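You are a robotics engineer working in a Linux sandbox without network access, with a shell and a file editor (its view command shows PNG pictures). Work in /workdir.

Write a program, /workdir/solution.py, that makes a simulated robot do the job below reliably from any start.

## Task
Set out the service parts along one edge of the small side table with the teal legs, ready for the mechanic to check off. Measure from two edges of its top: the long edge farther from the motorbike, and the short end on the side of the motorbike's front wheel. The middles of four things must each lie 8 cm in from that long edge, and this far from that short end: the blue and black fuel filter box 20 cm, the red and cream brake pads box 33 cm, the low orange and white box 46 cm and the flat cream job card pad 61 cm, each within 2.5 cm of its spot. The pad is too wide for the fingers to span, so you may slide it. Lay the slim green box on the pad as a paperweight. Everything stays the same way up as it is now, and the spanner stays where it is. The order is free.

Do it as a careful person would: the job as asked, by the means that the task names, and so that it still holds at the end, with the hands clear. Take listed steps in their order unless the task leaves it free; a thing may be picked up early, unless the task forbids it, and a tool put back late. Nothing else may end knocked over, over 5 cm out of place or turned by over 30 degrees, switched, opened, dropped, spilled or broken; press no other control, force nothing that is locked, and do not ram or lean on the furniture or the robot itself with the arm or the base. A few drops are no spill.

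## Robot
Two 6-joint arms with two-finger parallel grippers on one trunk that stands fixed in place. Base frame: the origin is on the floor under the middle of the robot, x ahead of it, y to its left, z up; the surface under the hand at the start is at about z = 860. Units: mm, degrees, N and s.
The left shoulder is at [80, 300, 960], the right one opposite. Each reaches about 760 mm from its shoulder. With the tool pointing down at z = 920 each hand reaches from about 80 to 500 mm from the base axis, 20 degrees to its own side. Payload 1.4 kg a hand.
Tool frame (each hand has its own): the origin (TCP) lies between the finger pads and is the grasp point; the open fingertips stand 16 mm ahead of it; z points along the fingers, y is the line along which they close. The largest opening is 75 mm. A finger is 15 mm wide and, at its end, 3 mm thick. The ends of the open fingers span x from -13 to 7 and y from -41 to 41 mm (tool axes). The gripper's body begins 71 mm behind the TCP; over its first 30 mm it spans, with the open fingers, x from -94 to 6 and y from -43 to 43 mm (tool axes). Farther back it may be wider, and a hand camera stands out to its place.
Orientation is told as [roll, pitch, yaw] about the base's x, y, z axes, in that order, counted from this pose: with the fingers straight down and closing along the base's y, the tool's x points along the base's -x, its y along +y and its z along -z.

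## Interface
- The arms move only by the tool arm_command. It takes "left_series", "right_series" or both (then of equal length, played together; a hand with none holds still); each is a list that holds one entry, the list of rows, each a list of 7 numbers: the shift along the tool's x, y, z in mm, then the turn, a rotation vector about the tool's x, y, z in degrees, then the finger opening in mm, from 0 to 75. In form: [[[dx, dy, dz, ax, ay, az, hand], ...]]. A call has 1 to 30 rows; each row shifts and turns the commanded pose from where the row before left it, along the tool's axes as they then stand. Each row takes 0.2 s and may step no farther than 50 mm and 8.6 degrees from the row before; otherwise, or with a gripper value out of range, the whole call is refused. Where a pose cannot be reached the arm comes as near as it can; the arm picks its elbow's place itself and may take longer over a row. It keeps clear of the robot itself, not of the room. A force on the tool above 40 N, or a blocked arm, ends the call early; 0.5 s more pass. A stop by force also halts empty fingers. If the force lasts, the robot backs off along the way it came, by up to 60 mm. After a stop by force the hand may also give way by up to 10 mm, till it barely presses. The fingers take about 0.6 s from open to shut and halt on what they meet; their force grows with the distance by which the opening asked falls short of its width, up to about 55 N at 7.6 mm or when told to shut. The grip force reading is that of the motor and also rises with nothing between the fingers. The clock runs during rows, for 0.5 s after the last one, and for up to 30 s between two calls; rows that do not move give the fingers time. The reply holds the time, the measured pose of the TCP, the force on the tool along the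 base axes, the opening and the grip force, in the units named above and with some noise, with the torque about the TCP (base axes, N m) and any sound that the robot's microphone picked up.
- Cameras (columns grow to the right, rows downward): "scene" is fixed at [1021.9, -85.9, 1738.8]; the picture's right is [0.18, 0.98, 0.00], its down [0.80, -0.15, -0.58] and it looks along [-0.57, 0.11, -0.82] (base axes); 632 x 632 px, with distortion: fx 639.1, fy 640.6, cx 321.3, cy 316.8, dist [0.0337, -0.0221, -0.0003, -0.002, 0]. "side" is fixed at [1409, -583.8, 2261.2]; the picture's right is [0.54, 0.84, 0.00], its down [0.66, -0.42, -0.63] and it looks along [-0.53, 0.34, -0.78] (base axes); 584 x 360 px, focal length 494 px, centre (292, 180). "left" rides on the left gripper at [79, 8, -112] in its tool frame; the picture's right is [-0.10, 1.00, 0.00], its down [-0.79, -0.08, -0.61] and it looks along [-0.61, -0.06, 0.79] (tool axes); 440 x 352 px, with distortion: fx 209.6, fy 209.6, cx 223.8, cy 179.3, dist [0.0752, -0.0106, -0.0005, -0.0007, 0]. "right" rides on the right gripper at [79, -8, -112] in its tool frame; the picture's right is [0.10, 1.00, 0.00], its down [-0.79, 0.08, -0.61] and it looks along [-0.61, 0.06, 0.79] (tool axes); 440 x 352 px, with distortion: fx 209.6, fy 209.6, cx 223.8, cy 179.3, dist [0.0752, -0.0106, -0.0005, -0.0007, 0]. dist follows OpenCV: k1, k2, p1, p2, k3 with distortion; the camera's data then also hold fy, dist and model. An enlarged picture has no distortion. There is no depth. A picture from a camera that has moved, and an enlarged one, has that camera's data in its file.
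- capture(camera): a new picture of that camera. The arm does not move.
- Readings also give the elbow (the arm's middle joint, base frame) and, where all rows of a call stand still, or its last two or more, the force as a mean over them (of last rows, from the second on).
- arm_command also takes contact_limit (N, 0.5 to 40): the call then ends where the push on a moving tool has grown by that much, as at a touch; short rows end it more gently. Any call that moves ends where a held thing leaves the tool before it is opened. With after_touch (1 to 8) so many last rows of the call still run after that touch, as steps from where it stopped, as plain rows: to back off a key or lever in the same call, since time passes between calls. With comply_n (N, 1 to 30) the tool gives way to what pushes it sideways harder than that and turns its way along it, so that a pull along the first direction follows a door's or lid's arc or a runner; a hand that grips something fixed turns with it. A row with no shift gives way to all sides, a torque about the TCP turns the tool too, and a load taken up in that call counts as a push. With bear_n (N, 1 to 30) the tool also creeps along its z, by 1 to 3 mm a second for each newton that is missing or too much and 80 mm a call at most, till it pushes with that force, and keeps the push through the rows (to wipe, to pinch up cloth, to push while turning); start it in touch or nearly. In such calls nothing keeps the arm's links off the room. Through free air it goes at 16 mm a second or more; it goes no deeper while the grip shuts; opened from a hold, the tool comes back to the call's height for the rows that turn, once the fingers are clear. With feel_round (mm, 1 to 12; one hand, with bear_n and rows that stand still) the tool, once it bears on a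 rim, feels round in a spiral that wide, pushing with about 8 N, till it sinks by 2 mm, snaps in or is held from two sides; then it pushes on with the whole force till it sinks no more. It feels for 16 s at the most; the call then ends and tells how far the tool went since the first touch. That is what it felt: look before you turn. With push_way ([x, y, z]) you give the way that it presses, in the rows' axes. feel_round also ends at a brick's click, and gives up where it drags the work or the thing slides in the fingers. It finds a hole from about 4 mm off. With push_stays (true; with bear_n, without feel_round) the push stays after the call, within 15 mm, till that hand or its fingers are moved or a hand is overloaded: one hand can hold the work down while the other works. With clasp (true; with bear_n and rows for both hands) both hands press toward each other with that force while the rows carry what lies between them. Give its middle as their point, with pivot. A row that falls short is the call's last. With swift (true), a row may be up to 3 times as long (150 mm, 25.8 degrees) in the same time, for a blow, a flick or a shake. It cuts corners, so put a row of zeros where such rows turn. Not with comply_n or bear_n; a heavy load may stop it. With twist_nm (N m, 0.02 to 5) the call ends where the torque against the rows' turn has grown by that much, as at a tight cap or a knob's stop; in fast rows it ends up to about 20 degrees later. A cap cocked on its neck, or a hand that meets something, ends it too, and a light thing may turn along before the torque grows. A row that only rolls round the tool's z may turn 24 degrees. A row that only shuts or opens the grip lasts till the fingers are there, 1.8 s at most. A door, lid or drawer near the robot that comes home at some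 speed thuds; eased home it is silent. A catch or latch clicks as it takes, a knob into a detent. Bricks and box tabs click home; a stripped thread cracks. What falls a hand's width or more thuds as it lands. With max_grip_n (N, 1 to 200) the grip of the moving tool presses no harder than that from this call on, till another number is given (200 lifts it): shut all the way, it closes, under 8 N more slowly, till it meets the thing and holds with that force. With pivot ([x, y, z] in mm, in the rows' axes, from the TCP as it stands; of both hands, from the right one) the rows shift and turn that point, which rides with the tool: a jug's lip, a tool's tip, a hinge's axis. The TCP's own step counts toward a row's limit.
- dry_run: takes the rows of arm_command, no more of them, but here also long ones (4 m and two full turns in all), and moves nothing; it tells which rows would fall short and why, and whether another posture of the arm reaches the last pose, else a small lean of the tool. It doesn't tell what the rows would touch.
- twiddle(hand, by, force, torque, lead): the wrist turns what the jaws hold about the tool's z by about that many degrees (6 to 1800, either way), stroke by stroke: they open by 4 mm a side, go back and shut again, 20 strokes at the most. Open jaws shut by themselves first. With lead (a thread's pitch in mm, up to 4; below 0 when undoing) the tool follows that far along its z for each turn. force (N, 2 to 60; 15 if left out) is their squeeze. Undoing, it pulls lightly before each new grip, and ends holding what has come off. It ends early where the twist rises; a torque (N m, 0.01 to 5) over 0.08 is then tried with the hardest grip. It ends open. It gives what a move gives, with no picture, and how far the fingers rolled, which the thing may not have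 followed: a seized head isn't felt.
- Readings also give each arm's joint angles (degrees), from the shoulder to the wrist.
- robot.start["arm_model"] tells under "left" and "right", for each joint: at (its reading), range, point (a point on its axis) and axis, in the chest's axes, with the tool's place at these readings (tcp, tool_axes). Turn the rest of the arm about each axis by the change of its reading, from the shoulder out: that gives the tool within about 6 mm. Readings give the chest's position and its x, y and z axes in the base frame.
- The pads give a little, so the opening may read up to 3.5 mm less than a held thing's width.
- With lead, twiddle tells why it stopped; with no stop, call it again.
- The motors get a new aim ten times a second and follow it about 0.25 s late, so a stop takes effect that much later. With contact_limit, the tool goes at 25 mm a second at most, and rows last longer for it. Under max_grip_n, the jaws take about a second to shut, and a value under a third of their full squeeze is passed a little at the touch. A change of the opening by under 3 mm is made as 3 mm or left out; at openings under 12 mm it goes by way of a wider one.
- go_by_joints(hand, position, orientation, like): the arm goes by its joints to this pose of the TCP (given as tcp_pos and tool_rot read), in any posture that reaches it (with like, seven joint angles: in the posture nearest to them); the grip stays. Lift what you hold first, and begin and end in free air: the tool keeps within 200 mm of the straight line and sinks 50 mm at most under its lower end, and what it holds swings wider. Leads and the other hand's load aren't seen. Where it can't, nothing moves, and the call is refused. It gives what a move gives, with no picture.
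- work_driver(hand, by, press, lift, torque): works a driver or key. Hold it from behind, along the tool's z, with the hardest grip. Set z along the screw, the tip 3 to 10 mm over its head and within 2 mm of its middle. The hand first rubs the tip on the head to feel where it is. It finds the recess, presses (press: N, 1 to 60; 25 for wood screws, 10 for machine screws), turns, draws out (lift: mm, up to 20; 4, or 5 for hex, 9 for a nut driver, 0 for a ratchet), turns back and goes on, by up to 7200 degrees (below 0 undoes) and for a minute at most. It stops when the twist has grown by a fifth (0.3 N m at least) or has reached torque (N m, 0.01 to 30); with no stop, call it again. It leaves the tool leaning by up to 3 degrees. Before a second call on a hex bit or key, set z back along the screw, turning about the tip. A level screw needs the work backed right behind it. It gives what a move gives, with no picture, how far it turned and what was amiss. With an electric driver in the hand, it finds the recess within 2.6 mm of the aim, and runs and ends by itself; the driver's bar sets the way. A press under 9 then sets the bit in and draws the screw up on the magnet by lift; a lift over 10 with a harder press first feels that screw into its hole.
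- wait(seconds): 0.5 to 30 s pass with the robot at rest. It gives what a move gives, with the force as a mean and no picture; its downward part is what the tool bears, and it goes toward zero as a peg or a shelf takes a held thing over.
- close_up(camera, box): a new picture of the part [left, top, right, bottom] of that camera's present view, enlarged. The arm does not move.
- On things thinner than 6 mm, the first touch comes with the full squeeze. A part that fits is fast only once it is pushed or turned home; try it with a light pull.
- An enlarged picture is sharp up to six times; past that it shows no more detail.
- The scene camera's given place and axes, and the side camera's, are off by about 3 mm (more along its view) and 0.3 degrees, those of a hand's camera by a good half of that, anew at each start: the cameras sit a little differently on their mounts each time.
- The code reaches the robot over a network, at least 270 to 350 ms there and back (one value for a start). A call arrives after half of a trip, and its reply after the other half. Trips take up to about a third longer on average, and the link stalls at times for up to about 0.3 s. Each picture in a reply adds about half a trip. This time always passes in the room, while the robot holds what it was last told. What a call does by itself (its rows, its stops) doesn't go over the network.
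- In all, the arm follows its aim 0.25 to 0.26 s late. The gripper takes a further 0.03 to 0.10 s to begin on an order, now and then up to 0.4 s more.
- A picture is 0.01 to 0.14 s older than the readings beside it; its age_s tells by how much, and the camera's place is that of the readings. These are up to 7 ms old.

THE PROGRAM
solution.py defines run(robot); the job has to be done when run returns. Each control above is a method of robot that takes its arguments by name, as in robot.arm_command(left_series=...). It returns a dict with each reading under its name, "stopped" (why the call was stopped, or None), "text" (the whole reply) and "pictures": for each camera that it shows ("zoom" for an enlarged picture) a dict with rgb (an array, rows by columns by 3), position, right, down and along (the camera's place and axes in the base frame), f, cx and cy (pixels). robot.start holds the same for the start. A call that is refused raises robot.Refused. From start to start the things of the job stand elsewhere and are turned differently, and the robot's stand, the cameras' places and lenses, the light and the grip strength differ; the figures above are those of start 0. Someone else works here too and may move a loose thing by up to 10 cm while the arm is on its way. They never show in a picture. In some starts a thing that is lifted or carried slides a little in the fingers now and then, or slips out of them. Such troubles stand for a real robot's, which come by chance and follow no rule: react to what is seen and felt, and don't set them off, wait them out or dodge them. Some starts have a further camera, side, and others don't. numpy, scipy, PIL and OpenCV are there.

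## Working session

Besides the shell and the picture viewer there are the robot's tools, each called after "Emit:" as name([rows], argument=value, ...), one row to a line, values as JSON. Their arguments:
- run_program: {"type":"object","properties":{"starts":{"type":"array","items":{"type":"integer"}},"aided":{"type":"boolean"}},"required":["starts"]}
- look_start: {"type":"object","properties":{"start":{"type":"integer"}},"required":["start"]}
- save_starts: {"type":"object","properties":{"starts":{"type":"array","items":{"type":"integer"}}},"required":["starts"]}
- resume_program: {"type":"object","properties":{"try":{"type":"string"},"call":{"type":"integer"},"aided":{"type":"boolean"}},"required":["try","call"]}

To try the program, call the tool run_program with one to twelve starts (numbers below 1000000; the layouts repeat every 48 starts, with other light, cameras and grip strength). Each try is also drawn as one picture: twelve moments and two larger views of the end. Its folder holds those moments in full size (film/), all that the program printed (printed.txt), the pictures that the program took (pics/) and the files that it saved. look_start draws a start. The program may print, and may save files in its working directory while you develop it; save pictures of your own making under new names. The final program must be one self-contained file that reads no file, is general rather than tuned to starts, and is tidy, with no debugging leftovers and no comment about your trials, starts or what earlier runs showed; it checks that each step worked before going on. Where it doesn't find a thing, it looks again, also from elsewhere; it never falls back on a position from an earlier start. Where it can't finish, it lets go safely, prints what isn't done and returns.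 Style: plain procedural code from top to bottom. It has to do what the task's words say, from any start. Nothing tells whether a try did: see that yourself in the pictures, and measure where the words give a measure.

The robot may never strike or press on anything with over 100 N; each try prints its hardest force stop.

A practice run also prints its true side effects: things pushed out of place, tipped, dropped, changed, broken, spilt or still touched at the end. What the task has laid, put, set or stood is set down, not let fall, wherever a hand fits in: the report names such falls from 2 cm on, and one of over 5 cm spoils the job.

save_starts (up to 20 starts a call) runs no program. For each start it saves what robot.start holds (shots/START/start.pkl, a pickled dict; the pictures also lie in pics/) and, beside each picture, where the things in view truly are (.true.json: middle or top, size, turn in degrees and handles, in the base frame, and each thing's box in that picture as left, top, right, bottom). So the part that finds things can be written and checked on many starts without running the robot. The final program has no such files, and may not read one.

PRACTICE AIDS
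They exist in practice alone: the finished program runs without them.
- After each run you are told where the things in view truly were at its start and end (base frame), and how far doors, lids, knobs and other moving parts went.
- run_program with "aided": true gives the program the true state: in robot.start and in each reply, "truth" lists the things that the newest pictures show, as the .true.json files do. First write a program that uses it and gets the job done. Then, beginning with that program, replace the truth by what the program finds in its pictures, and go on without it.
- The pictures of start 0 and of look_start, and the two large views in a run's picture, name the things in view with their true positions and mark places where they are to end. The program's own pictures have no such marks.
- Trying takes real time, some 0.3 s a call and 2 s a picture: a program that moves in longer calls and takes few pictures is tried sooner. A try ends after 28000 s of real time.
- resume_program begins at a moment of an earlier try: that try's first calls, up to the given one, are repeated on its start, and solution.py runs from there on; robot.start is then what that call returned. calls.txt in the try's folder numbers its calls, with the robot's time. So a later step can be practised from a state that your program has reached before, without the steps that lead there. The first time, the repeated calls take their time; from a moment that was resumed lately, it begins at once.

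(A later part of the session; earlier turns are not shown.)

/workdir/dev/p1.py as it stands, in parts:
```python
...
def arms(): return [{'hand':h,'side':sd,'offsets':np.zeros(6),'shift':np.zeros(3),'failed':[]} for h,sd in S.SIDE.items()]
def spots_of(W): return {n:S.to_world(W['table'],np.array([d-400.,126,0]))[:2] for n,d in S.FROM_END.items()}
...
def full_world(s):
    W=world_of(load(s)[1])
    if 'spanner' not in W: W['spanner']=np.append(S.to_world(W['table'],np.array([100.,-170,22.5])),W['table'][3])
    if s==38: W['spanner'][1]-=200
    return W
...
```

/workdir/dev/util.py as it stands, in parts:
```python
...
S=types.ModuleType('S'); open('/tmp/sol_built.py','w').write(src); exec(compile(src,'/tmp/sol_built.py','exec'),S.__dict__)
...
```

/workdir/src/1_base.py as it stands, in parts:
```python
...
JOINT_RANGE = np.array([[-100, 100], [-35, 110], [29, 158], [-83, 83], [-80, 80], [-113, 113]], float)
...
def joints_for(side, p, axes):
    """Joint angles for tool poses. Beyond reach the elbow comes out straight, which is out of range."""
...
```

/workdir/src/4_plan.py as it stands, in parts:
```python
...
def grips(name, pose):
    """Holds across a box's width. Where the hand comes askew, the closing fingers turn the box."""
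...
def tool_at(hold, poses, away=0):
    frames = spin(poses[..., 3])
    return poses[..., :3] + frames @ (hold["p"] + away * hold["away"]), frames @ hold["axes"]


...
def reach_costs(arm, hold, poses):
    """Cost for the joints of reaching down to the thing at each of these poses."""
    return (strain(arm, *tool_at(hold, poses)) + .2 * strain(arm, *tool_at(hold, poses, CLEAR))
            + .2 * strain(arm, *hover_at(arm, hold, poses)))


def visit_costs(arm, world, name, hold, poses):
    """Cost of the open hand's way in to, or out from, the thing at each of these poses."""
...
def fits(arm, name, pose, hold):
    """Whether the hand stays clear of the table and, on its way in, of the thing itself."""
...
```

Emit:
run_program(starts=[0,9,30,33], aided=true)

```text
start 0: the program ran to its end; ended at 323 s after 160 calls; force stops 0; side effects: none; picture: runs/021_start0/film.png
truly, at the start (base frame, mm): job card pad middle [382.0, 1.0, 864.0], turned -90.0 degrees; side table top top [550.0, 0.0, 860.0], turned 90.0 degrees; jet kit box middle [509.0, 58.0, 875.0], turned 164.0 degrees; spark plug box middle [644.0, 261.0, 873.0], turned 63.0 degrees; fuel filter box middle [597.0, -151.0, 885.0], turned 0.0 degrees; brake pads box middle [570.0, -294.0, 902.0], turned -90.0 degrees; 12 mm spanner middle [680.0, 1.0, 863.0], turned -90.0 degrees
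truly, at the end (base frame, mm): job card pad middle [423.0, 210.0, 864.0], turned -89.0 degrees; side table top top [550.0, 0.0, 860.0], turned 90.0 degrees; jet kit box middle [416.0, 62.0, 875.0], turned 180.0 degrees; spark plug box middle [420.0, 214.0, 882.0], turned 2.0 degrees; fuel filter box middle [418.0, -197.0, 885.0], turned -1.0 degrees; brake pads box middle [414.0, -67.0, 902.0], turned -177.0 degrees
All parts are set out.

start 9: the program ran to its end; ended at 343 s after 162 calls; force stops 0; side effects: none; picture: runs/021_start9/film.png
truly, at the start (base frame, mm): job card pad middle [389.0, 229.0, 864.0], turned -90.0 degrees; side table top top [500.0, 50.0, 860.0], turned 90.0 degrees; jet kit box middle [545.0, 347.0, 875.0], turned 167.0 degrees; spark plug box middle [421.0, 407.0, 873.0], turned 72.0 degrees; fuel filter box middle [553.0, 93.0, 885.0], turned 0.0 degrees; brake pads box middle [587.0, -98.0, 902.0], turned -90.0 degrees; 12 mm spanner middle [660.0, 175.0, 863.0], turned -90.0 degrees
truly, at the end (base frame, mm): job card pad middle [364.0, 254.0, 864.0], turned -90.0 degrees; side table top top [500.0, 50.0, 860.0], turned 90.0 degrees; jet kit box middle [363.0, 106.0, 875.0], turned 180.0 degrees; spark plug box middle [363.0, 255.0, 882.0], turned -1.0 degrees; fuel filter box middle [366.0, -151.0, 885.0], turned -90.0 degrees; brake pads box middle [357.0, -12.0, 902.0], turned -177.0 degrees
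All parts are set out.

start 30: the program ran to its end; ended at 363 s after 173 calls; force stops 0; side effects: none; picture: runs/021_start30/film.png
truly, at the start (base frame, mm): job card pad middle [415.0, 431.0, 864.0], turned -90.0 degrees; side table top top [550.0, 150.0, 860.0], turned 90.0 degrees; jet kit box middle [536.0, 328.0, 875.0], turned 73.0 degrees; spark plug box middle [580.0, 469.0, 873.0], turned 41.0 degrees; fuel filter box middle [582.0, 229.0, 885.0], turned 0.0 degrees; brake pads box middle [595.0, 78.0, 902.0], turned -90.0 degrees
truly, at the end (base frame, mm): job card pad middle [415.0, 359.0, 864.0], turned -91.0 degrees; side table top top [550.0, 150.0, 860.0], turned 90.0 degrees; jet kit box middle [417.0, 209.0, 875.0], turned 1.0 degrees; spark plug box middle [414.0, 361.0, 882.0], turned 0.0 degrees; fuel filter box middle [413.0, -51.0, 885.0], turned 1.0 degrees; brake pads box middle [409.0, 76.0, 902.0], turned -2.0 degrees
Trying again: the green box is not where it was
All parts are set out.

start 33: the program ran to its end; ended at 483 s after 223 calls; force stops 0; side effects: none; picture: runs/021_start33/film.png
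truly, at the start (base frame, mm): job card pad middle [537.0, -47.0, 864.0], turned -90.0 degrees; side table top top [550.0, 0.0, 860.0], turned 90.0 degrees; jet kit box middle [650.0, -70.0, 875.0], turned 95.0 degrees; spark plug box middle [612.0, 116.0, 873.0], turned -63.0 degrees; fuel filter box middle [490.0, -254.0, 885.0], turned 0.0 degrees; brake pads box middle [712.0, -328.0, 902.0], turned -90.0 degrees; 12 mm spanner middle [710.0, -122.0, 863.0], turned -90.0 degrees
truly, at the end (base frame, mm): job card pad middle [421.0, 200.0, 864.0], turned -90.0 degrees; side table top top [550.0, 0.0, 860.0], turned 90.0 degrees; jet kit box middle [412.0, 53.0, 875.0], turned 180.0 degrees; spark plug box middle [420.0, 201.0, 882.0], turned 0.0 degrees; fuel filter box middle [416.0, -201.0, 885.0], turned 0.0 degrees; brake pads box middle [415.0, -72.0, 902.0], turned 0.0 degrees
Trying again: the fuel filter box is not where it was
All parts are set out.
```

Emit:
run_program(starts=[40,41,42,43,44,45,46,47,36])

```text
start 40: the program ran to its end; ended at 371 s after 182 calls; force stops 0; side effects: none; picture: runs/022_start40/film.png
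truly, at the start (base frame, mm): job card pad middle [374.0, -139.0, 864.0], turned -90.0 degrees; side table top top [550.0, 50.0, 860.0], turned 90.0 degrees; jet kit box middle [605.0, -21.0, 875.0], turned -36.0 degrees; spark plug box middle [572.0, 88.0, 873.0], turned 59.0 degrees; fuel filter box middle [486.0, -178.0, 885.0], turned 0.0 degrees; brake pads box middle [621.0, -295.0, 902.0], turned -90.0 degrees; 12 mm spanner middle [710.0, -124.0, 863.0], turned -90.0 degrees
truly, at the end (base frame, mm): job card pad middle [420.0, 264.0, 864.0], turned -90.0 degrees; side table top top [550.0, 50.0, 860.0], turned 90.0 degrees; jet kit box middle [417.0, 108.0, 875.0], turned -1.0 degrees; spark plug box middle [420.0, 267.0, 882.0], turned 60.0 degrees; fuel filter box middle [417.0, -153.0, 885.0], turned 0.0 degrees; brake pads box middle [416.0, -20.0, 902.0], turned -178.0 degrees
All parts are set out.

start 41: the program ran to its end; ended at 400 s after 179 calls; force stops 0; side effects: none; picture: runs/022_start41/film.png
truly, at the start (base frame, mm): job card pad middle [376.0, 241.0, 864.0], turned -90.0 degrees; side table top top [550.0, 0.0, 860.0], turned 90.0 degrees; jet kit box middle [633.0, 203.0, 875.0], turned 63.0 degrees; spark plug box middle [523.0, 331.0, 873.0], turned 168.0 degrees; fuel filter box middle [572.0, 44.0, 885.0], turned 0.0 degrees; brake pads box middle [504.0, -85.0, 902.0], turned -90.0 degrees; 12 mm spanner middle [710.0, 150.0, 863.0], turned -90.0 degrees
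truly, at the end (base frame, mm): job card pad middle [412.0, 208.0, 864.0], turned -89.0 degrees; side table top top [550.0, 0.0, 860.0], turned 90.0 degrees; jet kit box middle [414.0, 62.0, 875.0], turned 5.0 degrees; spark plug box middle [412.0, 207.0, 882.0], turned -180.0 degrees; fuel filter box middle [417.0, -205.0, 885.0], turned -2.0 degrees; brake pads box middle [415.0, -74.0, 902.0], turned -90.0 degrees
All parts are set out.

start 42: the program ran to its end; ended at 403 s after 183 calls; force stops 0; side effects: none; picture: runs/022_start42/film.png
truly, at the start (base frame, mm): job card pad middle [428.0, 68.0, 864.0], turned -90.0 degrees; side table top top [550.0, 150.0, 860.0], turned 90.0 degrees; jet kit box middle [631.0, 90.0, 875.0], turned 41.0 degrees; spark plug box middle [710.0, 199.0, 873.0], turned 113.0 degrees; fuel filter box middle [561.0, -70.0, 885.0], turned 0.0 degrees; brake pads box middle [675.0, -139.0, 902.0], turned -90.0 degrees; 12 mm spanner middle [710.0, 19.0, 863.0], turned -90.0 degrees
truly, at the end (base frame, mm): job card pad middle [414.0, 360.0, 864.0], turned -90.0 degrees; side table top top [550.0, 150.0, 860.0], turned 90.0 degrees; jet kit box middle [418.0, 207.0, 875.0], turned 93.0 degrees; spark plug box middle [426.0, 352.0, 882.0], turned 135.0 degrees; fuel filter box middle [414.0, -53.0, 885.0], turned 0.0 degrees; brake pads box middle [421.0, 79.0, 902.0], turned -177.0 degrees
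Trying again: the green box is not where it was
All parts are set out.

start 43: the program ran to its end; ended at 387 s after 178 calls; force stops 0; side effects: none; picture: runs/022_start43/film.png
truly, at the start (base frame, mm): job card pad middle [405.0, 194.0, 864.0], turned -90.0 degrees; side table top top [500.0, 0.0, 860.0], turned 90.0 degrees; jet kit box middle [540.0, 171.0, 875.0], turned -144.0 degrees; spark plug box middle [663.0, 280.0, 873.0], turned -176.0 degrees; fuel filter box middle [632.0, -1.0, 885.0], turned 0.0 degrees; brake pads box middle [553.0, 55.0, 902.0], turned -90.0 degrees; 12 mm spanner middle [660.0, 150.0, 863.0], turned -90.0 degrees
truly, at the end (base frame, mm): job card pad middle [366.0, 209.0, 864.0], turned -90.0 degrees; side table top top [500.0, 0.0, 860.0], turned 90.0 degrees; jet kit box middle [366.0, 63.0, 875.0], turned -180.0 degrees; spark plug box middle [365.0, 216.0, 882.0], turned -179.0 degrees; fuel filter box middle [367.0, -198.0, 885.0], turned 1.0 degrees; brake pads box middle [364.0, -66.0, 902.0], turned -90.0 degrees
Trying again: the fuel filter box is not where it was
All parts are set out.

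start 44: the program ran to its end; ended at 344 s after 163 calls; force stops 0; side effects: none; picture: runs/022_start44/film.png
truly, at the start (base frame, mm): job card pad middle [536.0, -10.0, 864.0], turned -90.0 degrees; side table top top [550.0, 50.0, 860.0], turned 90.0 degrees; jet kit box middle [634.0, -47.0, 875.0], turned -3.0 degrees; spark plug box middle [568.0, 205.0, 873.0], turned -176.0 degrees; fuel filter box middle [478.0, -165.0, 885.0], turned 0.0 degrees; brake pads box middle [470.0, -269.0, 902.0], turned -90.0 degrees
truly, at the end (base frame, mm): job card pad middle [419.0, 267.0, 864.0], turned -89.0 degrees; side table top top [550.0, 50.0, 860.0], turned 90.0 degrees; jet kit box middle [421.0, 110.0, 875.0], turned 0.0 degrees; spark plug box middle [419.0, 267.0, 882.0], turned -180.0 degrees; fuel filter box middle [413.0, -150.0, 885.0], turned 89.0 degrees; brake pads box middle [417.0, -23.0, 902.0], turned -90.0 degrees
All parts are set out.

start 45: the program ran to its end; ended at 344 s after 160 calls; force stops 0; side effects: none; picture: runs/022_start45/film.png
truly, at the start (base frame, mm): job card pad middle [448.0, 132.0, 864.0], turned -90.0 degrees; side table top top [550.0, 50.0, 860.0], turned 90.0 degrees; jet kit box middle [556.0, 199.0, 875.0], turned -119.0 degrees; spark plug box middle [642.0, 331.0, 873.0], turned 141.0 degrees; fuel filter box middle [585.0, 15.0, 885.0], turned 0.0 degrees; brake pads box middle [547.0, -122.0, 902.0], turned -90.0 degrees; 12 mm spanner middle [710.0, 171.0, 863.0], turned -90.0 degrees
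truly, at the end (base frame, mm): job card pad middle [417.0, 257.0, 864.0], turned -91.0 degrees; side table top top [550.0, 50.0, 860.0], turned 90.0 degrees; jet kit box middle [416.0, 109.0, 875.0], turned -174.0 degrees; spark plug box middle [417.0, 255.0, 882.0], turned 180.0 degrees; fuel filter box middle [419.0, -147.0, 885.0], turned -88.0 degrees; brake pads box middle [410.0, -19.0, 902.0], turned -177.0 degrees
All parts are set out.

start 46: the program ran to its end; ended at 359 s after 175 calls; force stops 0; side effects: none; picture: runs/022_start46/film.png
truly, at the start (base frame, mm): job card pad middle [394.0, -89.0, 864.0], turned -90.0 degrees; side table top top [550.0, 0.0, 860.0], turned 90.0 degrees; jet kit box middle [609.0, -73.0, 875.0], turned -97.0 degrees; spark plug box middle [631.0, 83.0, 873.0], turned 153.0 degrees; fuel filter box middle [560.0, -225.0, 885.0], turned 0.0 degrees; brake pads box middle [609.0, -326.0, 902.0], turned -90.0 degrees; 12 mm spanner middle [710.0, -95.0, 863.0], turned -90.0 degrees
truly, at the end (base frame, mm): job card pad middle [415.0, 208.0, 864.0], turned -89.0 degrees; side table top top [550.0, 0.0, 860.0], turned 90.0 degrees; jet kit box middle [413.0, 61.0, 875.0], turned -86.0 degrees; spark plug box middle [414.0, 206.0, 882.0], turned 178.0 degrees; fuel filter box middle [411.0, -199.0, 885.0], turned 0.0 degrees; brake pads box middle [410.0, -77.0, 902.0], turned -2.0 degrees
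All parts are set out.

start 47: the program ran to its end; ended at 326 s after 159 calls; force stops 0; side effects: none; picture: runs/022_start47/film.png
truly, at the start (base frame, mm): job card pad middle [384.0, 185.0, 864.0], turned -90.0 degrees; side table top top [550.0, 0.0, 860.0], turned 90.0 degrees; jet kit box middle [563.0, 128.0, 875.0], turned -41.0 degrees; spark plug box middle [609.0, 266.0, 873.0], turned -112.0 degrees; fuel filter box middle [543.0, 5.0, 885.0], turned 0.0 degrees; brake pads box middle [558.0, -137.0, 902.0], turned -90.0 degrees; 12 mm spanner middle [710.0, 108.0, 863.0], turned -90.0 degrees
truly, at the end (base frame, mm): job card pad middle [416.0, 206.0, 864.0], turned -90.0 degrees; side table top top [550.0, 0.0, 860.0], turned 90.0 degrees; jet kit box middle [413.0, 52.0, 875.0], turned 3.0 degrees; spark plug box middle [420.0, 210.0, 882.0], turned -179.0 degrees; fuel filter box middle [419.0, -196.0, 885.0], turned -4.0 degrees; brake pads box middle [414.0, -71.0, 902.0], turned -89.0 degrees
All parts are set out.

start 36: the simulator could not run this start; take another
```

View /workdir/runs/022_start42/film.png

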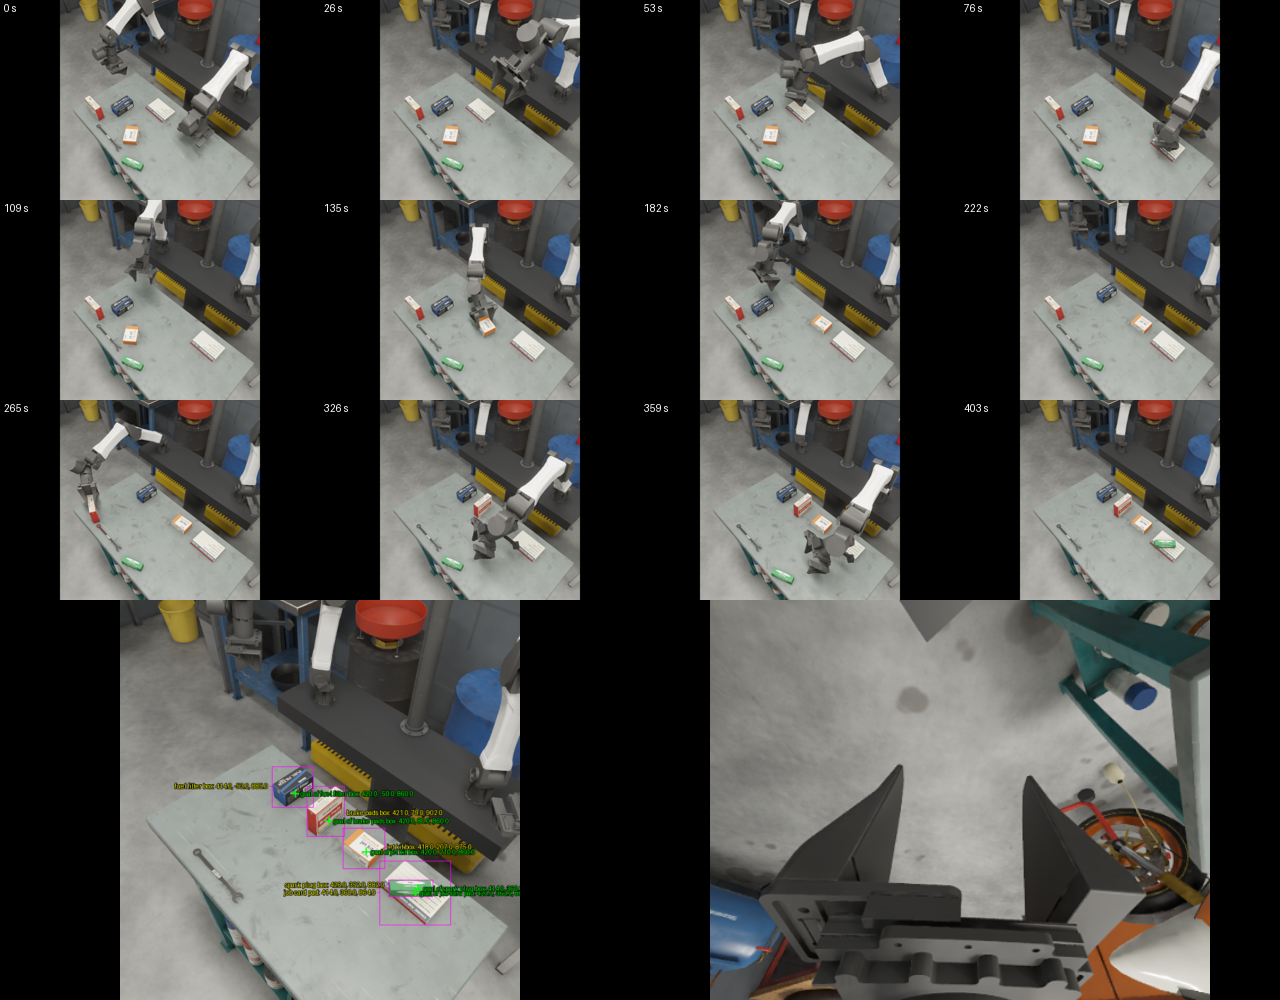

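```bash
cd /workdir; ls runs/022_start42 runs/018_start17; cat runs/018_start17/printed.txt; cat > /tmp/chk.py <<'E'
import numpy as np
D={40:((550,50),(420,264),(417,108),(420,267),(417,-153),(416,-20)),
41:((550,0),(412,208),(414,62),(412,207),(417,-205),(415,-74)),
42:((550,150),(414,360),(418,207),(426,352),(414,-53),(421,79)),
43:((500,0),(366,209),(366,63),(365,216),(367,-198),(364,-66)),
44:((550,50),(419,267),(421,110),(419,267),(413,-150),(417,-23)),
45:((550,50),(417,257),(416,109),(417,255),(419,-147),(410,-19)),
46:((550,0),(415,208),(413,61),(414,206),(411,-199),(410,-77)),
47:((550,0),(416,206),(413,52),(420,210),(419,-196),(414,-71))}
for k,(t,pad,jet,g,fuel,brake) in D.items():
    t=np.array(t); e=lambda p,dy: round(float(np.linalg.norm(np.array(p)-t-[-130,dy])),1)
    print(k,'pad',e(pad,210),'jet',e(jet,60),'fuel',e(fuel,-200),'brake',e(brake,-70),'green from pad middle',round(float(np.linalg.norm(np.subtract(g,pad))),1))
E
python3 /tmp/chk.py
```

```text
runs/018_start17:
bike2.pkl
calls.txt
film
film.png
log.txt
pics
printed.txt
solution.py
v01_scene.jpg
v02_left.jpg
v03_left.jpg
v04_left.jpg
v05_scene.jpg
v06_right.jpg
v07_right.jpg
v08_right.jpg
v09_scene.jpg
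v10_right.jpg
v11_right.jpg
v12_right.jpg
v13_scene.jpg

runs/022_start42:
calls.txt
film
film.png
pics
printed.txt
solution.py
Not done: the job card pad is not in its place; the green box is not in its place; the orange and white box is not in its place
40 pad 4.0 jet 3.6 fuel 4.2 brake 4.0 green from pad middle 3.0
41 pad 8.2 jet 6.3 fuel 5.8 brake 6.4 green from pad middle 1.0
42 pad 6.0 jet 3.6 fuel 6.7 brake 1.4 green from pad middle 14.4
43 pad 4.1 jet 5.0 fuel 3.6 brake 7.2 green from pad middle 7.1
44 pad 7.1 jet 1.0 fuel 7.0 brake 4.2 green from pad middle 0.0
45 pad 4.2 jet 4.1 fuel 3.2 brake 10.0 green from pad middle 2.0
46 pad 5.4 jet 7.1 fuel 9.1 brake 12.2 green from pad middle 2.2
47 pad 5.7 jet 10.6 fuel 4.1 brake 6.1 green from pad middle 5.7
```

View /workdir/runs/018_start17/film.png

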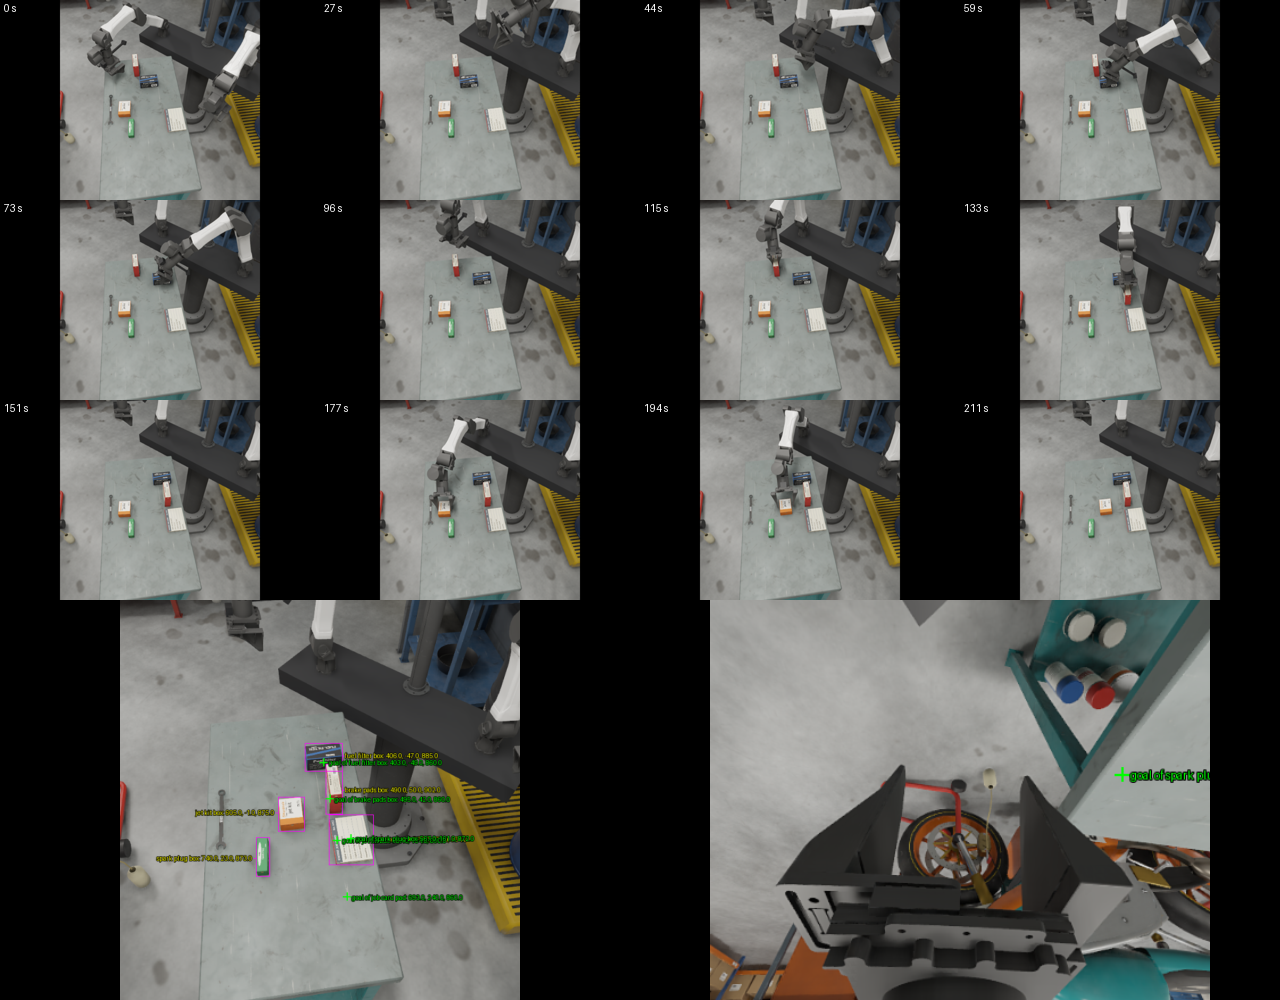

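```bash
cd /workdir; grep -E "^table|^world|^MOVE|stopped" runs/018_start17/log.txt | sed -E "s/array//g; s/'//g" | cut -c1-300; ls shots | tr '\n' ' '; cat shots/17/pics/*scene*.true.json 2>/dev/null | head -c 3000; cat dev/p1.py
```

```text
table [633.2   4.6 840.   45. ] {scene: ([ 0.1, -0.2, -0. , -0.1,  0. ,  4.2]), side: ([-0.3, -0.3,  0. ,  2.8, -0.9,  5.3])} {fuel: ([402.6, -47.7]), brake: ([494.6,  44.2]), jet: ([586.5, 136.1]), pad: ([692.6, 242.2])}
world {green: ([741.,  20.,  42.]), fuel: ([470., -94., 134.]), pad: ([570., 159.,  45.]), brake: ([ 432., -222.,   47.]), jet: ([681., -80.,  41.]), spanner: ([ 721., -150.,   44.])} off {fuel: 81, brake: 274, jet: 236, pad: 148}
MOVE fuel grip left lean 42.0 twist 0.0 p [0. 0. 3.] gap 75.0 cost 1.3 route [[470.0, -94.0, 905.0, 134.0], [403.0, -48.0, 905.0, 135.0]] t 32.7
world {green: ([741.,  20.,  42.]), fuel: ([408., -49., 135.]), pad: ([570., 159.,  45.]), brake: ([ 432., -222.,   47.]), jet: ([681., -80.,  41.]), spanner: ([ 722., -148.,   44.])} off {fuel: 5, brake: 274, jet: 236, pad: 148}
MOVE brake grip right lean 30.0 twist 0.0 p [ 0.   0.  20.5] gap 75.0 cost 2.9 route [[432.0, -222.0, 922.0, 47.0], [538.0, -27.0, 922.0, 47.0], [495.0, 15.0, 922.0, 47.0], [495.0, 44.0, 922.0, 45.0]] t 11.8
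world {green: ([741.,  20.,  42.]), fuel: ([408., -49., 134.]), pad: ([570., 159.,  45.]), brake: ([491.,  47.,  44.]), jet: ([681., -80.,  41.]), spanner: ([ 721., -150.,   44.])} off {fuel: 5, brake: 5, jet: 236, pad: 148}
MOVE jet grip right lean 52.0 twist 0.0 p [0. 0. 8.] gap 75.0 cost 7.9 route [[681.0, -80.0, 895.0, 41.0], [601.0, -6.0, 895.0, 45.0]] t 146.7
world {green: ([742.,  20.,  42.]), fuel: ([408., -49., 134.]), pad: ([570., 159.,  45.]), brake: ([491.,  47.,  44.]), jet: ([606.,  -3.,  45.]), spanner: ([ 721., -150.,   44.])} off {fuel: 5, brake: 5, jet: 140, pad: 148}
0 1 10 11 12 13 14 15 16 17 18 19 2 20 21 22 23 24 25 26 27 28 29 3 30 31 32 33 34 35 37 38 39 4 5 6 7 8 9 {"time_s": 0.0, "things": [{"name": "job card pad", "centre": [567.0, 161.0, 864.0], "size": [127.0, 90.0, 9.0], "yaw": -135.0, "tilt": 0, "foot_top_z": [860.0, 869.0], "box": [330, 339, 400, 418]}, {"name": "side table top", "top": [636.0, 0.0, 860.0], "size": [700.0, 340.0], "yaw": 45.0}, {"name": "jet kit box", "centre": [680.0, -77.0, 875.0], "size": [80.0, 60.0, 30.0], "yaw": -140.0, "tilt": 0, "foot_top_z": [860.0, 890.0], "box": [183, 318, 226, 371]}, {"name": "spark plug box", "centre": [740.0, 23.0, 873.0], "size": [90.0, 26.0, 26.0], "yaw": -138.0, "tilt": 0, "foot_top_z": [860.0, 886.0], "box": [215, 375, 236, 436]}, {"name": "fuel filter box", "centre": [468.0, -92.0, 885.0], "size": [100.0, 50.0, 50.0], "yaw": -45.0, "tilt": 0, "foot_top_z": [860.0, 910.0], "box": [250, 235, 310, 280]}, {"name": "brake pads box", "centre": [431.0, -218.0, 902.0], "size": [100.0, 30.0, 85.0], "yaw": -135.0, "tilt": 0, "foot_top_z": [860.0, 945.0], "box": [227, 171, 252, 243]}, {"name": "12 mm spanner", "centre": [721.0, -142.0, 863.0], "size": [184.0, 23.0, 5.0], "yaw": -135.0, "tilt": 0,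 "foot_top_z": [860.0, 865.0], "box": [151, 299, 167, 396]}]}from util import *
def arms(): return [{'hand':h,'side':sd,'offsets':np.zeros(6),'shift':np.zeros(3),'failed':[]} for h,sd in S.SIDE.items()]
def spots_of(W): return {n:S.to_world(W['table'],np.array([d-400.,126,0]))[:2] for n,d in S.FROM_END.items()}
def describe(m):
    h=m['hold']; lean=np.degrees(np.arccos(-h['axes'][2,2]))
    return f"{m['name']}{dict(grip='',press='~',hook='^')[h['kind']]}:{m['arm']['hand'][0]} l{lean:.0f}"+(f" t{m['tw']:.0f}" if abs(m['tw'])>1 else '')+(f" b{-h['p'][0]:.0f}" if abs(h['p'][0])>5 else '')+f" c{m['cost']:.0f}"+(f" z{m['lift']:.0f}" if m['lift']>32 else '')+('' if m['final'] else ' STAGE'+str(m['goal'][[0,1,3]].round()))
def simulate(W,verbose=False):
    W=dict(W); sp=spots_of(W); A=arms(); out=[]; moves=[]
    for k in range(14):
        todo=S.still_to_do(W,sp,dict.fromkeys(S.TITLE,0))
        if not todo: return True,out,moves
        m=S.choose_move(A,W,sp,todo)
        if not m: return False,out+['STUCK '+str(todo)],moves+[(dict(W),None)]
        n=m['name']; m['tw']=m['hold']['taken'][3]-W[n][3]; m['lift']=m['route'][0][2]-W[n][2]; moves.append((dict(W),m))
        W[n]=m['goal']; m['final']=n not in S.still_to_do(W,sp,dict.fromkeys(S.TITLE,0)); out.append(describe(m))
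    return False,out,moves
def full_world(s):
    W=world_of(load(s)[1])
    if 'spanner' not in W: W['spanner']=np.append(S.to_world(W['table'],np.array([100.,-170,22.5])),W['table'][3])
    if s==38: W['spanner'][1]-=200
    return W
if __name__=='__main__':
    for s in ([int(a) for a in sys.argv[1].split(',')] if ',' in sys.argv[1] else starts()[int(sys.argv[1])::2]):
        t=time.time(); ok,out,_=simulate(full_world(s)); print(s,'OK' if ok else 'FAIL',' | '.join(out),f'{time.time()-t:.0f}s',flush=True)
```

```bash
cd /workdir/dev; cat util.py | head -40; cat > q17.py <<'E'
from p1 import *
W=full_world(17); sp=spots_of(W); A=arms()
print({n:W[n].round() for n in W}, sp)
W['fuel']=np.array([*sp['fuel'],885,135]); W['brake']=np.array([*sp['brake'],902.5,135])
def margin(arm,p,axes):
    q=S.joints_for(arm['side'],p,axes); return q, np.minimum(q-S.JOINT_RANGE[:,0],S.JOINT_RANGE[:,1]-q)
rows=[]
for arm in A:
    for h in S.grips('green',W['green']):
        if h['gap']!=75: continue
        q,m=margin(arm,*S.tool_at(h,h['taken']))
        if m.min()>0:
            rc=S.reach_costs(arm,h,h['taken'][None])[0]
            vc=S.visit_costs(arm,W,'green',h,h['taken'][None])[0]
            vc2=S.visit_costs(arm,{k:v for k,v in W.items() if k!='jet'},'green',h,h['taken'][None])[0]
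            rows.append((h['cost'],arm['hand'],round(np.degrees(np.arccos(-h['axes'][2,2]))),h['p'].round(),round(h['taken'][3]-W['green'][3]),q.round(),round(rc,1),round(vc,1),round(vc2,1),S.fits(arm,'green',W['green'],h)))
for r in sorted(rows,key=lambda r:r[0])[:40]: print(r)
print(len(rows))
E
python3 q17.py
```

```text
import sys,glob,time,types
sys.path.insert(0,'/workdir/dev')
from common import starts,load,save,montage,pickle,np,cv2,json
src=''.join(open(f).read() for f in sorted(glob.glob('/workdir/src/[0-9]_*.py')))
S=types.ModuleType('S'); open('/tmp/sol_built.py','w').write(src); exec(compile(src,'/tmp/sol_built.py','exec'),S.__dict__)
np.set_printoptions(precision=1,suppress=True,linewidth=200,legacy='1.25')
NAMES={'side table top':'table','fuel filter box':'fuel','brake pads box':'brake','jet kit box':'jet','job card pad':'pad','spark plug box':'green','12 mm spanner':'spanner'}
def world_of(T):
    W={}
    for n,t in T.items():
        if 'centre' in t: W[NAMES[n]]=np.array([*t['centre'][:2],t['foot_top_z'][0]+S.SIZE[NAMES[n]][2]/2,t['yaw']])
        else: W['table']=np.array([*t['top'][:2],840.,t['yaw']])+np.append(S.spin(t['yaw'])[:,1]*10,0)
    return W
def rot_of(rpy): return S.Rotation.from_euler('xyz',rpy,degrees=True).as_matrix()@S.DOWN
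def draw(v,W,scale=1):
    im=cv2.resize(np.clip(np.exp(v['log'])-12,0,255).astype(np.uint8),None,fx=scale,fy=scale,interpolation=cv2.INTER_CUBIC)
    fr=cv2.resize(v['free'].astype(np.uint8),None,fx=scale,fy=scale,interpolation=cv2.INTER_NEAREST)
    cv2.drawContours(im,cv2.findContours(fr,cv2.RETR_LIST,cv2.CHAIN_APPROX_NONE)[0],-1,(0,255,255),1)
    for n in W:
        P,_=S.edge_points(v,W,n)
        for u in S.project(v,P)[0]: cv2.circle(im,tuple(np.round(((u+.5)*scale-.5)).astype(int).tolist()),1,(255,0,255),-1)
    return im
def mask_arms(v,d):
    for h,side in S.SIDE.items():
        p=np.array(d[h+'_tcp_pos']); R=rot_of(d[h+'_tool_rot']); pts=S.links_at(side,S.joints_for(side,p,R))[2]
        for b in [part@R.T+p for part in S.hand_parts(side,75)]+[np.vstack([S.CUBE*80+pts[k],S.CUBE*80+pts[k+1]]) for k in (1,2,3)]:
            v['free']=v['free']&~S.outline(v,b,5)
def parked_starts(): return sorted({int(p.split('start')[-1].split('/')[0]) for p in glob.glob('/workdir/runs/*/park.pkl')})
def load_parked(s,cam):
    pics,arms=pickle.load(open(sorted(glob.glob(f'/workdir/runs/*_start{s}/park.pkl'))[-1],'rb'))
    v=S.make_view(pics[cam])
    for a in arms: S.mask_arm(v,a,5)
    return v
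def load_pic(f):
    d=json.load(open(f[:-4]+'.json')); d={k:(np.array(v) if isinstance(v,list) else v) for k,v in d.items()}
    d['rgb']=cv2.imread(f)[...,::-1].copy(); return d
def parked_view(f):
    v=S.make_view(load_pic(f))
    for sd in (1,-1):
        S.mask_arm(v,{'side':sd,'read':S.links_at(sd,S.parked(sd))[:2],'offsets':np.zeros(6),'shift':np.zeros(3),'rest':np.zeros(6),'width':75.0},5)
{'pad': array([ 567.,  161.,  864., -135.]), 'table': array([629.,   7., 840.,  45.]), 'jet': array([ 680.,  -77.,  875., -140.]), 'green': array([ 740.,   23.,  873., -138.]), 'fuel': array([468., -92., 885., -45.]), 'brake': array([ 431., -218.,  902., -135.]), 'spanner': array([ 721., -142.,  862., -135.])} {'fuel': array([398.4, -45.3]), 'brake': array([490.3,  46.7]), 'jet': array([582.3, 138.6]), 'pad': array([688.3, 244.7])}
(5.555753086419754, 'right', 70, array([25., -0., 10.]), 0, array([21., 75., 34.,  3., 20., -8.]), 2.0, inf, 2.0, False)
(6.065957168052407, 'right', 70, array([25., -0., 10.]), -10, array([23., 71., 41., -2.,  8., -3.]), 0.8, inf, 0.8, False)
(7.596569412950366, 'right', 70, array([25., -0., 10.]), -20, array([26., 71., 42., -3., -3.,  1.]), 0.7, inf, 0.7, False)
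(7.6037530864197524, 'right', 70, array([32., -0., 10.]), 0, array([21., 71., 41., -1., 20., -8.]), 0.8, inf, 0.8, False)
(8.113957168052405, 'right', 70, array([32., -0., 10.]), -10, array([23., 68., 47., -5.,  8., -3.]), 0.2, inf, 0.2, False)
(9.644569412950364, 'right', 70, array([32., -0., 10.]), -20, array([25., 68., 48., -6., -3.,  1.]), 0.2, inf, 0.2, False)
(10.14758982111363, 'right', 70, array([25., -0., 10.]), -30, array([ 28.,  73.,  38.,   0., -15.,   6.]), 1.3, inf, 3.1, False)
(10.152475686570924, 'right', 62, array([40., -0., 10.]), -10, array([23., 73., 31., 14.,  8., -4.]), 2.5, inf, 2.5, False)
(10.163753086419753, 'right', 70, array([40., -0., 10.]), 0, array([20., 68., 47., -4., 20., -8.]), 0.3, inf, 0.3, False)
(10.673957168052405, 'right', 70, array([40., -0., 10.]), -10, array([23., 66., 52., -8.,  9., -3.]), 0.0, inf, 0.0, False)
(10.673957168052405, 'right', 70, array([40., -0., 10.]), 10, array([ 18.,  75.,  33.,   6.,  32., -13.]), 2.1, inf, 2.1, False)
(11.683087931468883, 'right', 62, array([40., -0., 10.]), -20, array([25., 72., 33., 13., -3.,  2.]), 2.1, inf, 2.1, False)
(12.195589821113629, 'right', 70, array([32., -0., 10.]), -30, array([ 28.,  70.,  44.,  -3., -15.,   6.]), 0.4, inf, 3.3, False)
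(12.204569412950365, 'right', 70, array([40., -0., 10.]), -20, array([25., 65., 53., -8., -3.,  1.]), 0.0, inf, 0.1, False)
(12.555753086419754, 'right', 70, array([25., -0., 17.]), 0, array([21., 75., 33.,  4., 20., -8.]), 2.2, inf, 2.2, False)
(13.065957168052407, 'right', 70, array([25., -0., 17.]), -10, array([23., 71., 40., -1.,  8., -3.]), 0.9, 7.9, 0.9, False)
(14.596569412950366, 'right', 70, array([25., -0., 17.]), -20, array([26., 70., 42., -2., -3.,  1.]), 0.7, 6.5, 0.7, False)
(14.603753086419752, 'right', 70, array([32., -0., 17.]), 0, array([21., 71., 40.,  0., 20., -8.]), 0.9, 7.2, 0.9, False)
(14.755589821113631, 'right', 70, array([40., -0., 10.]), -30, array([ 28.,  67.,  50.,  -6., -15.,   6.]), 0.1, inf, 4.0, False)
(15.113957168052405, 'right', 70, array([32., -0., 17.]), -10, array([23., 68., 46., -4.,  8., -3.]), 0.3, 6.0, 0.3, False)
(15.767018392542202, 'left', 70, array([32., -0., 10.]), -40, array([-30.,  75.,  32.,   6.,  30., -12.]), 2.3, inf, inf, False)
(15.767018392542202, 'right', 70, array([32., -0., 10.]), -40, array([ 30.,  75.,  34.,   4., -26.,  10.]), 2.0, inf, inf, False)
(16.644569412950364, 'right', 70, array([32., -0., 17.]), -20, array([25., 67., 48., -5., -3.,  1.]), 0.2, inf, 0.2, False)
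(17.14758982111363, 'right', 70, array([25., -0., 17.]), -30, array([ 28.,  72.,  37.,   1., -15.,   6.]), 1.4, inf, 2.2, False)
(17.152475686570924, 'right', 62, array([40., -0., 17.]), -10, array([23., 73., 30., 16.,  8., -4.]), 2.8, 10.1, 2.8, False)
(17.163753086419753, 'right', 70, array([40., -0., 17.]), 0, array([20., 68., 46., -2., 20., -8.]), 0.3, 6.1, 0.3, False)
(17.673957168052404, 'right', 70, array([40., -0., 17.]), -10, array([23., 65., 52., -7.,  9., -3.]), 0.0, inf, 0.0, False)
(17.673957168052404, 'right', 70, array([40., -0., 17.]), 10, array([ 18.,  74.,  32.,   7.,  32., -13.]), 2.3, 7.5, 2.3, False)
(18.3270183925422, 'left', 70, array([40., -0., 10.]), -40, array([-31.,  73.,  37.,   4.,  31., -12.]), 1.4, inf, inf, False)
(18.3270183925422, 'right', 70, array([40., -0., 10.]), -40, array([ 30.,  71.,  41.,   0., -26.,  10.]), 0.8, inf, inf, False)
(18.683087931468883, 'right', 62, array([40., -0., 17.]), -20, array([25., 72., 32., 14., -3.,  2.]), 2.4, 10.1, 2.4, False)
(19.19558982111363, 'right', 70, array([32., -0., 17.]), -30, array([ 28.,  69.,  44.,  -2., -15.,   6.]), 0.5, inf, 1.5, False)
(19.204569412950363, 'right', 70, array([40., -0., 17.]), -20, array([25., 65., 53., -7., -3.,  1.]), 0.0, inf, 0.0, False)
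(21.75558982111363, 'right', 70, array([40., -0., 17.]), -30, array([ 28.,  66.,  49.,  -5., -15.,   6.]), 0.1, inf, 1.5, False)
(22.7670183925422, 'left', 70, array([32., -0., 17.]), -40, array([-30.,  75.,  31.,   7.,  30., -12.]), 2.5, inf, inf, False)
(22.7670183925422, 'right', 70, array([32., -0., 17.]), -40, array([ 30.,  74.,  33.,   5., -26.,  10.]), 2.2, inf, inf, False)
(25.3270183925422, 'left', 70, array([40., -0., 17.]), -40, array([-31.,  73.,  36.,   5.,  31., -12.]), 1.5, inf, inf, False)
(25.3270183925422, 'right', 70, array([40., -0., 17.]), -40, array([ 30.,  71.,  40.,   2., -26.,  10.]), 0.9, inf, inf, False)
38
```

```bash
python3 -c "
import random
r=random.SystemRandom(); s=[r.randrange(200,1000000) for _ in range(11)]; print(s,[x%48 for x in s])"
```

```text
[324279, 372925, 113404, 836253, 135462, 655509, 862312, 171605, 781629, 488613, 96093] [39, 13, 28, 45, 6, 21, 40, 5, 45, 21, 45]
```

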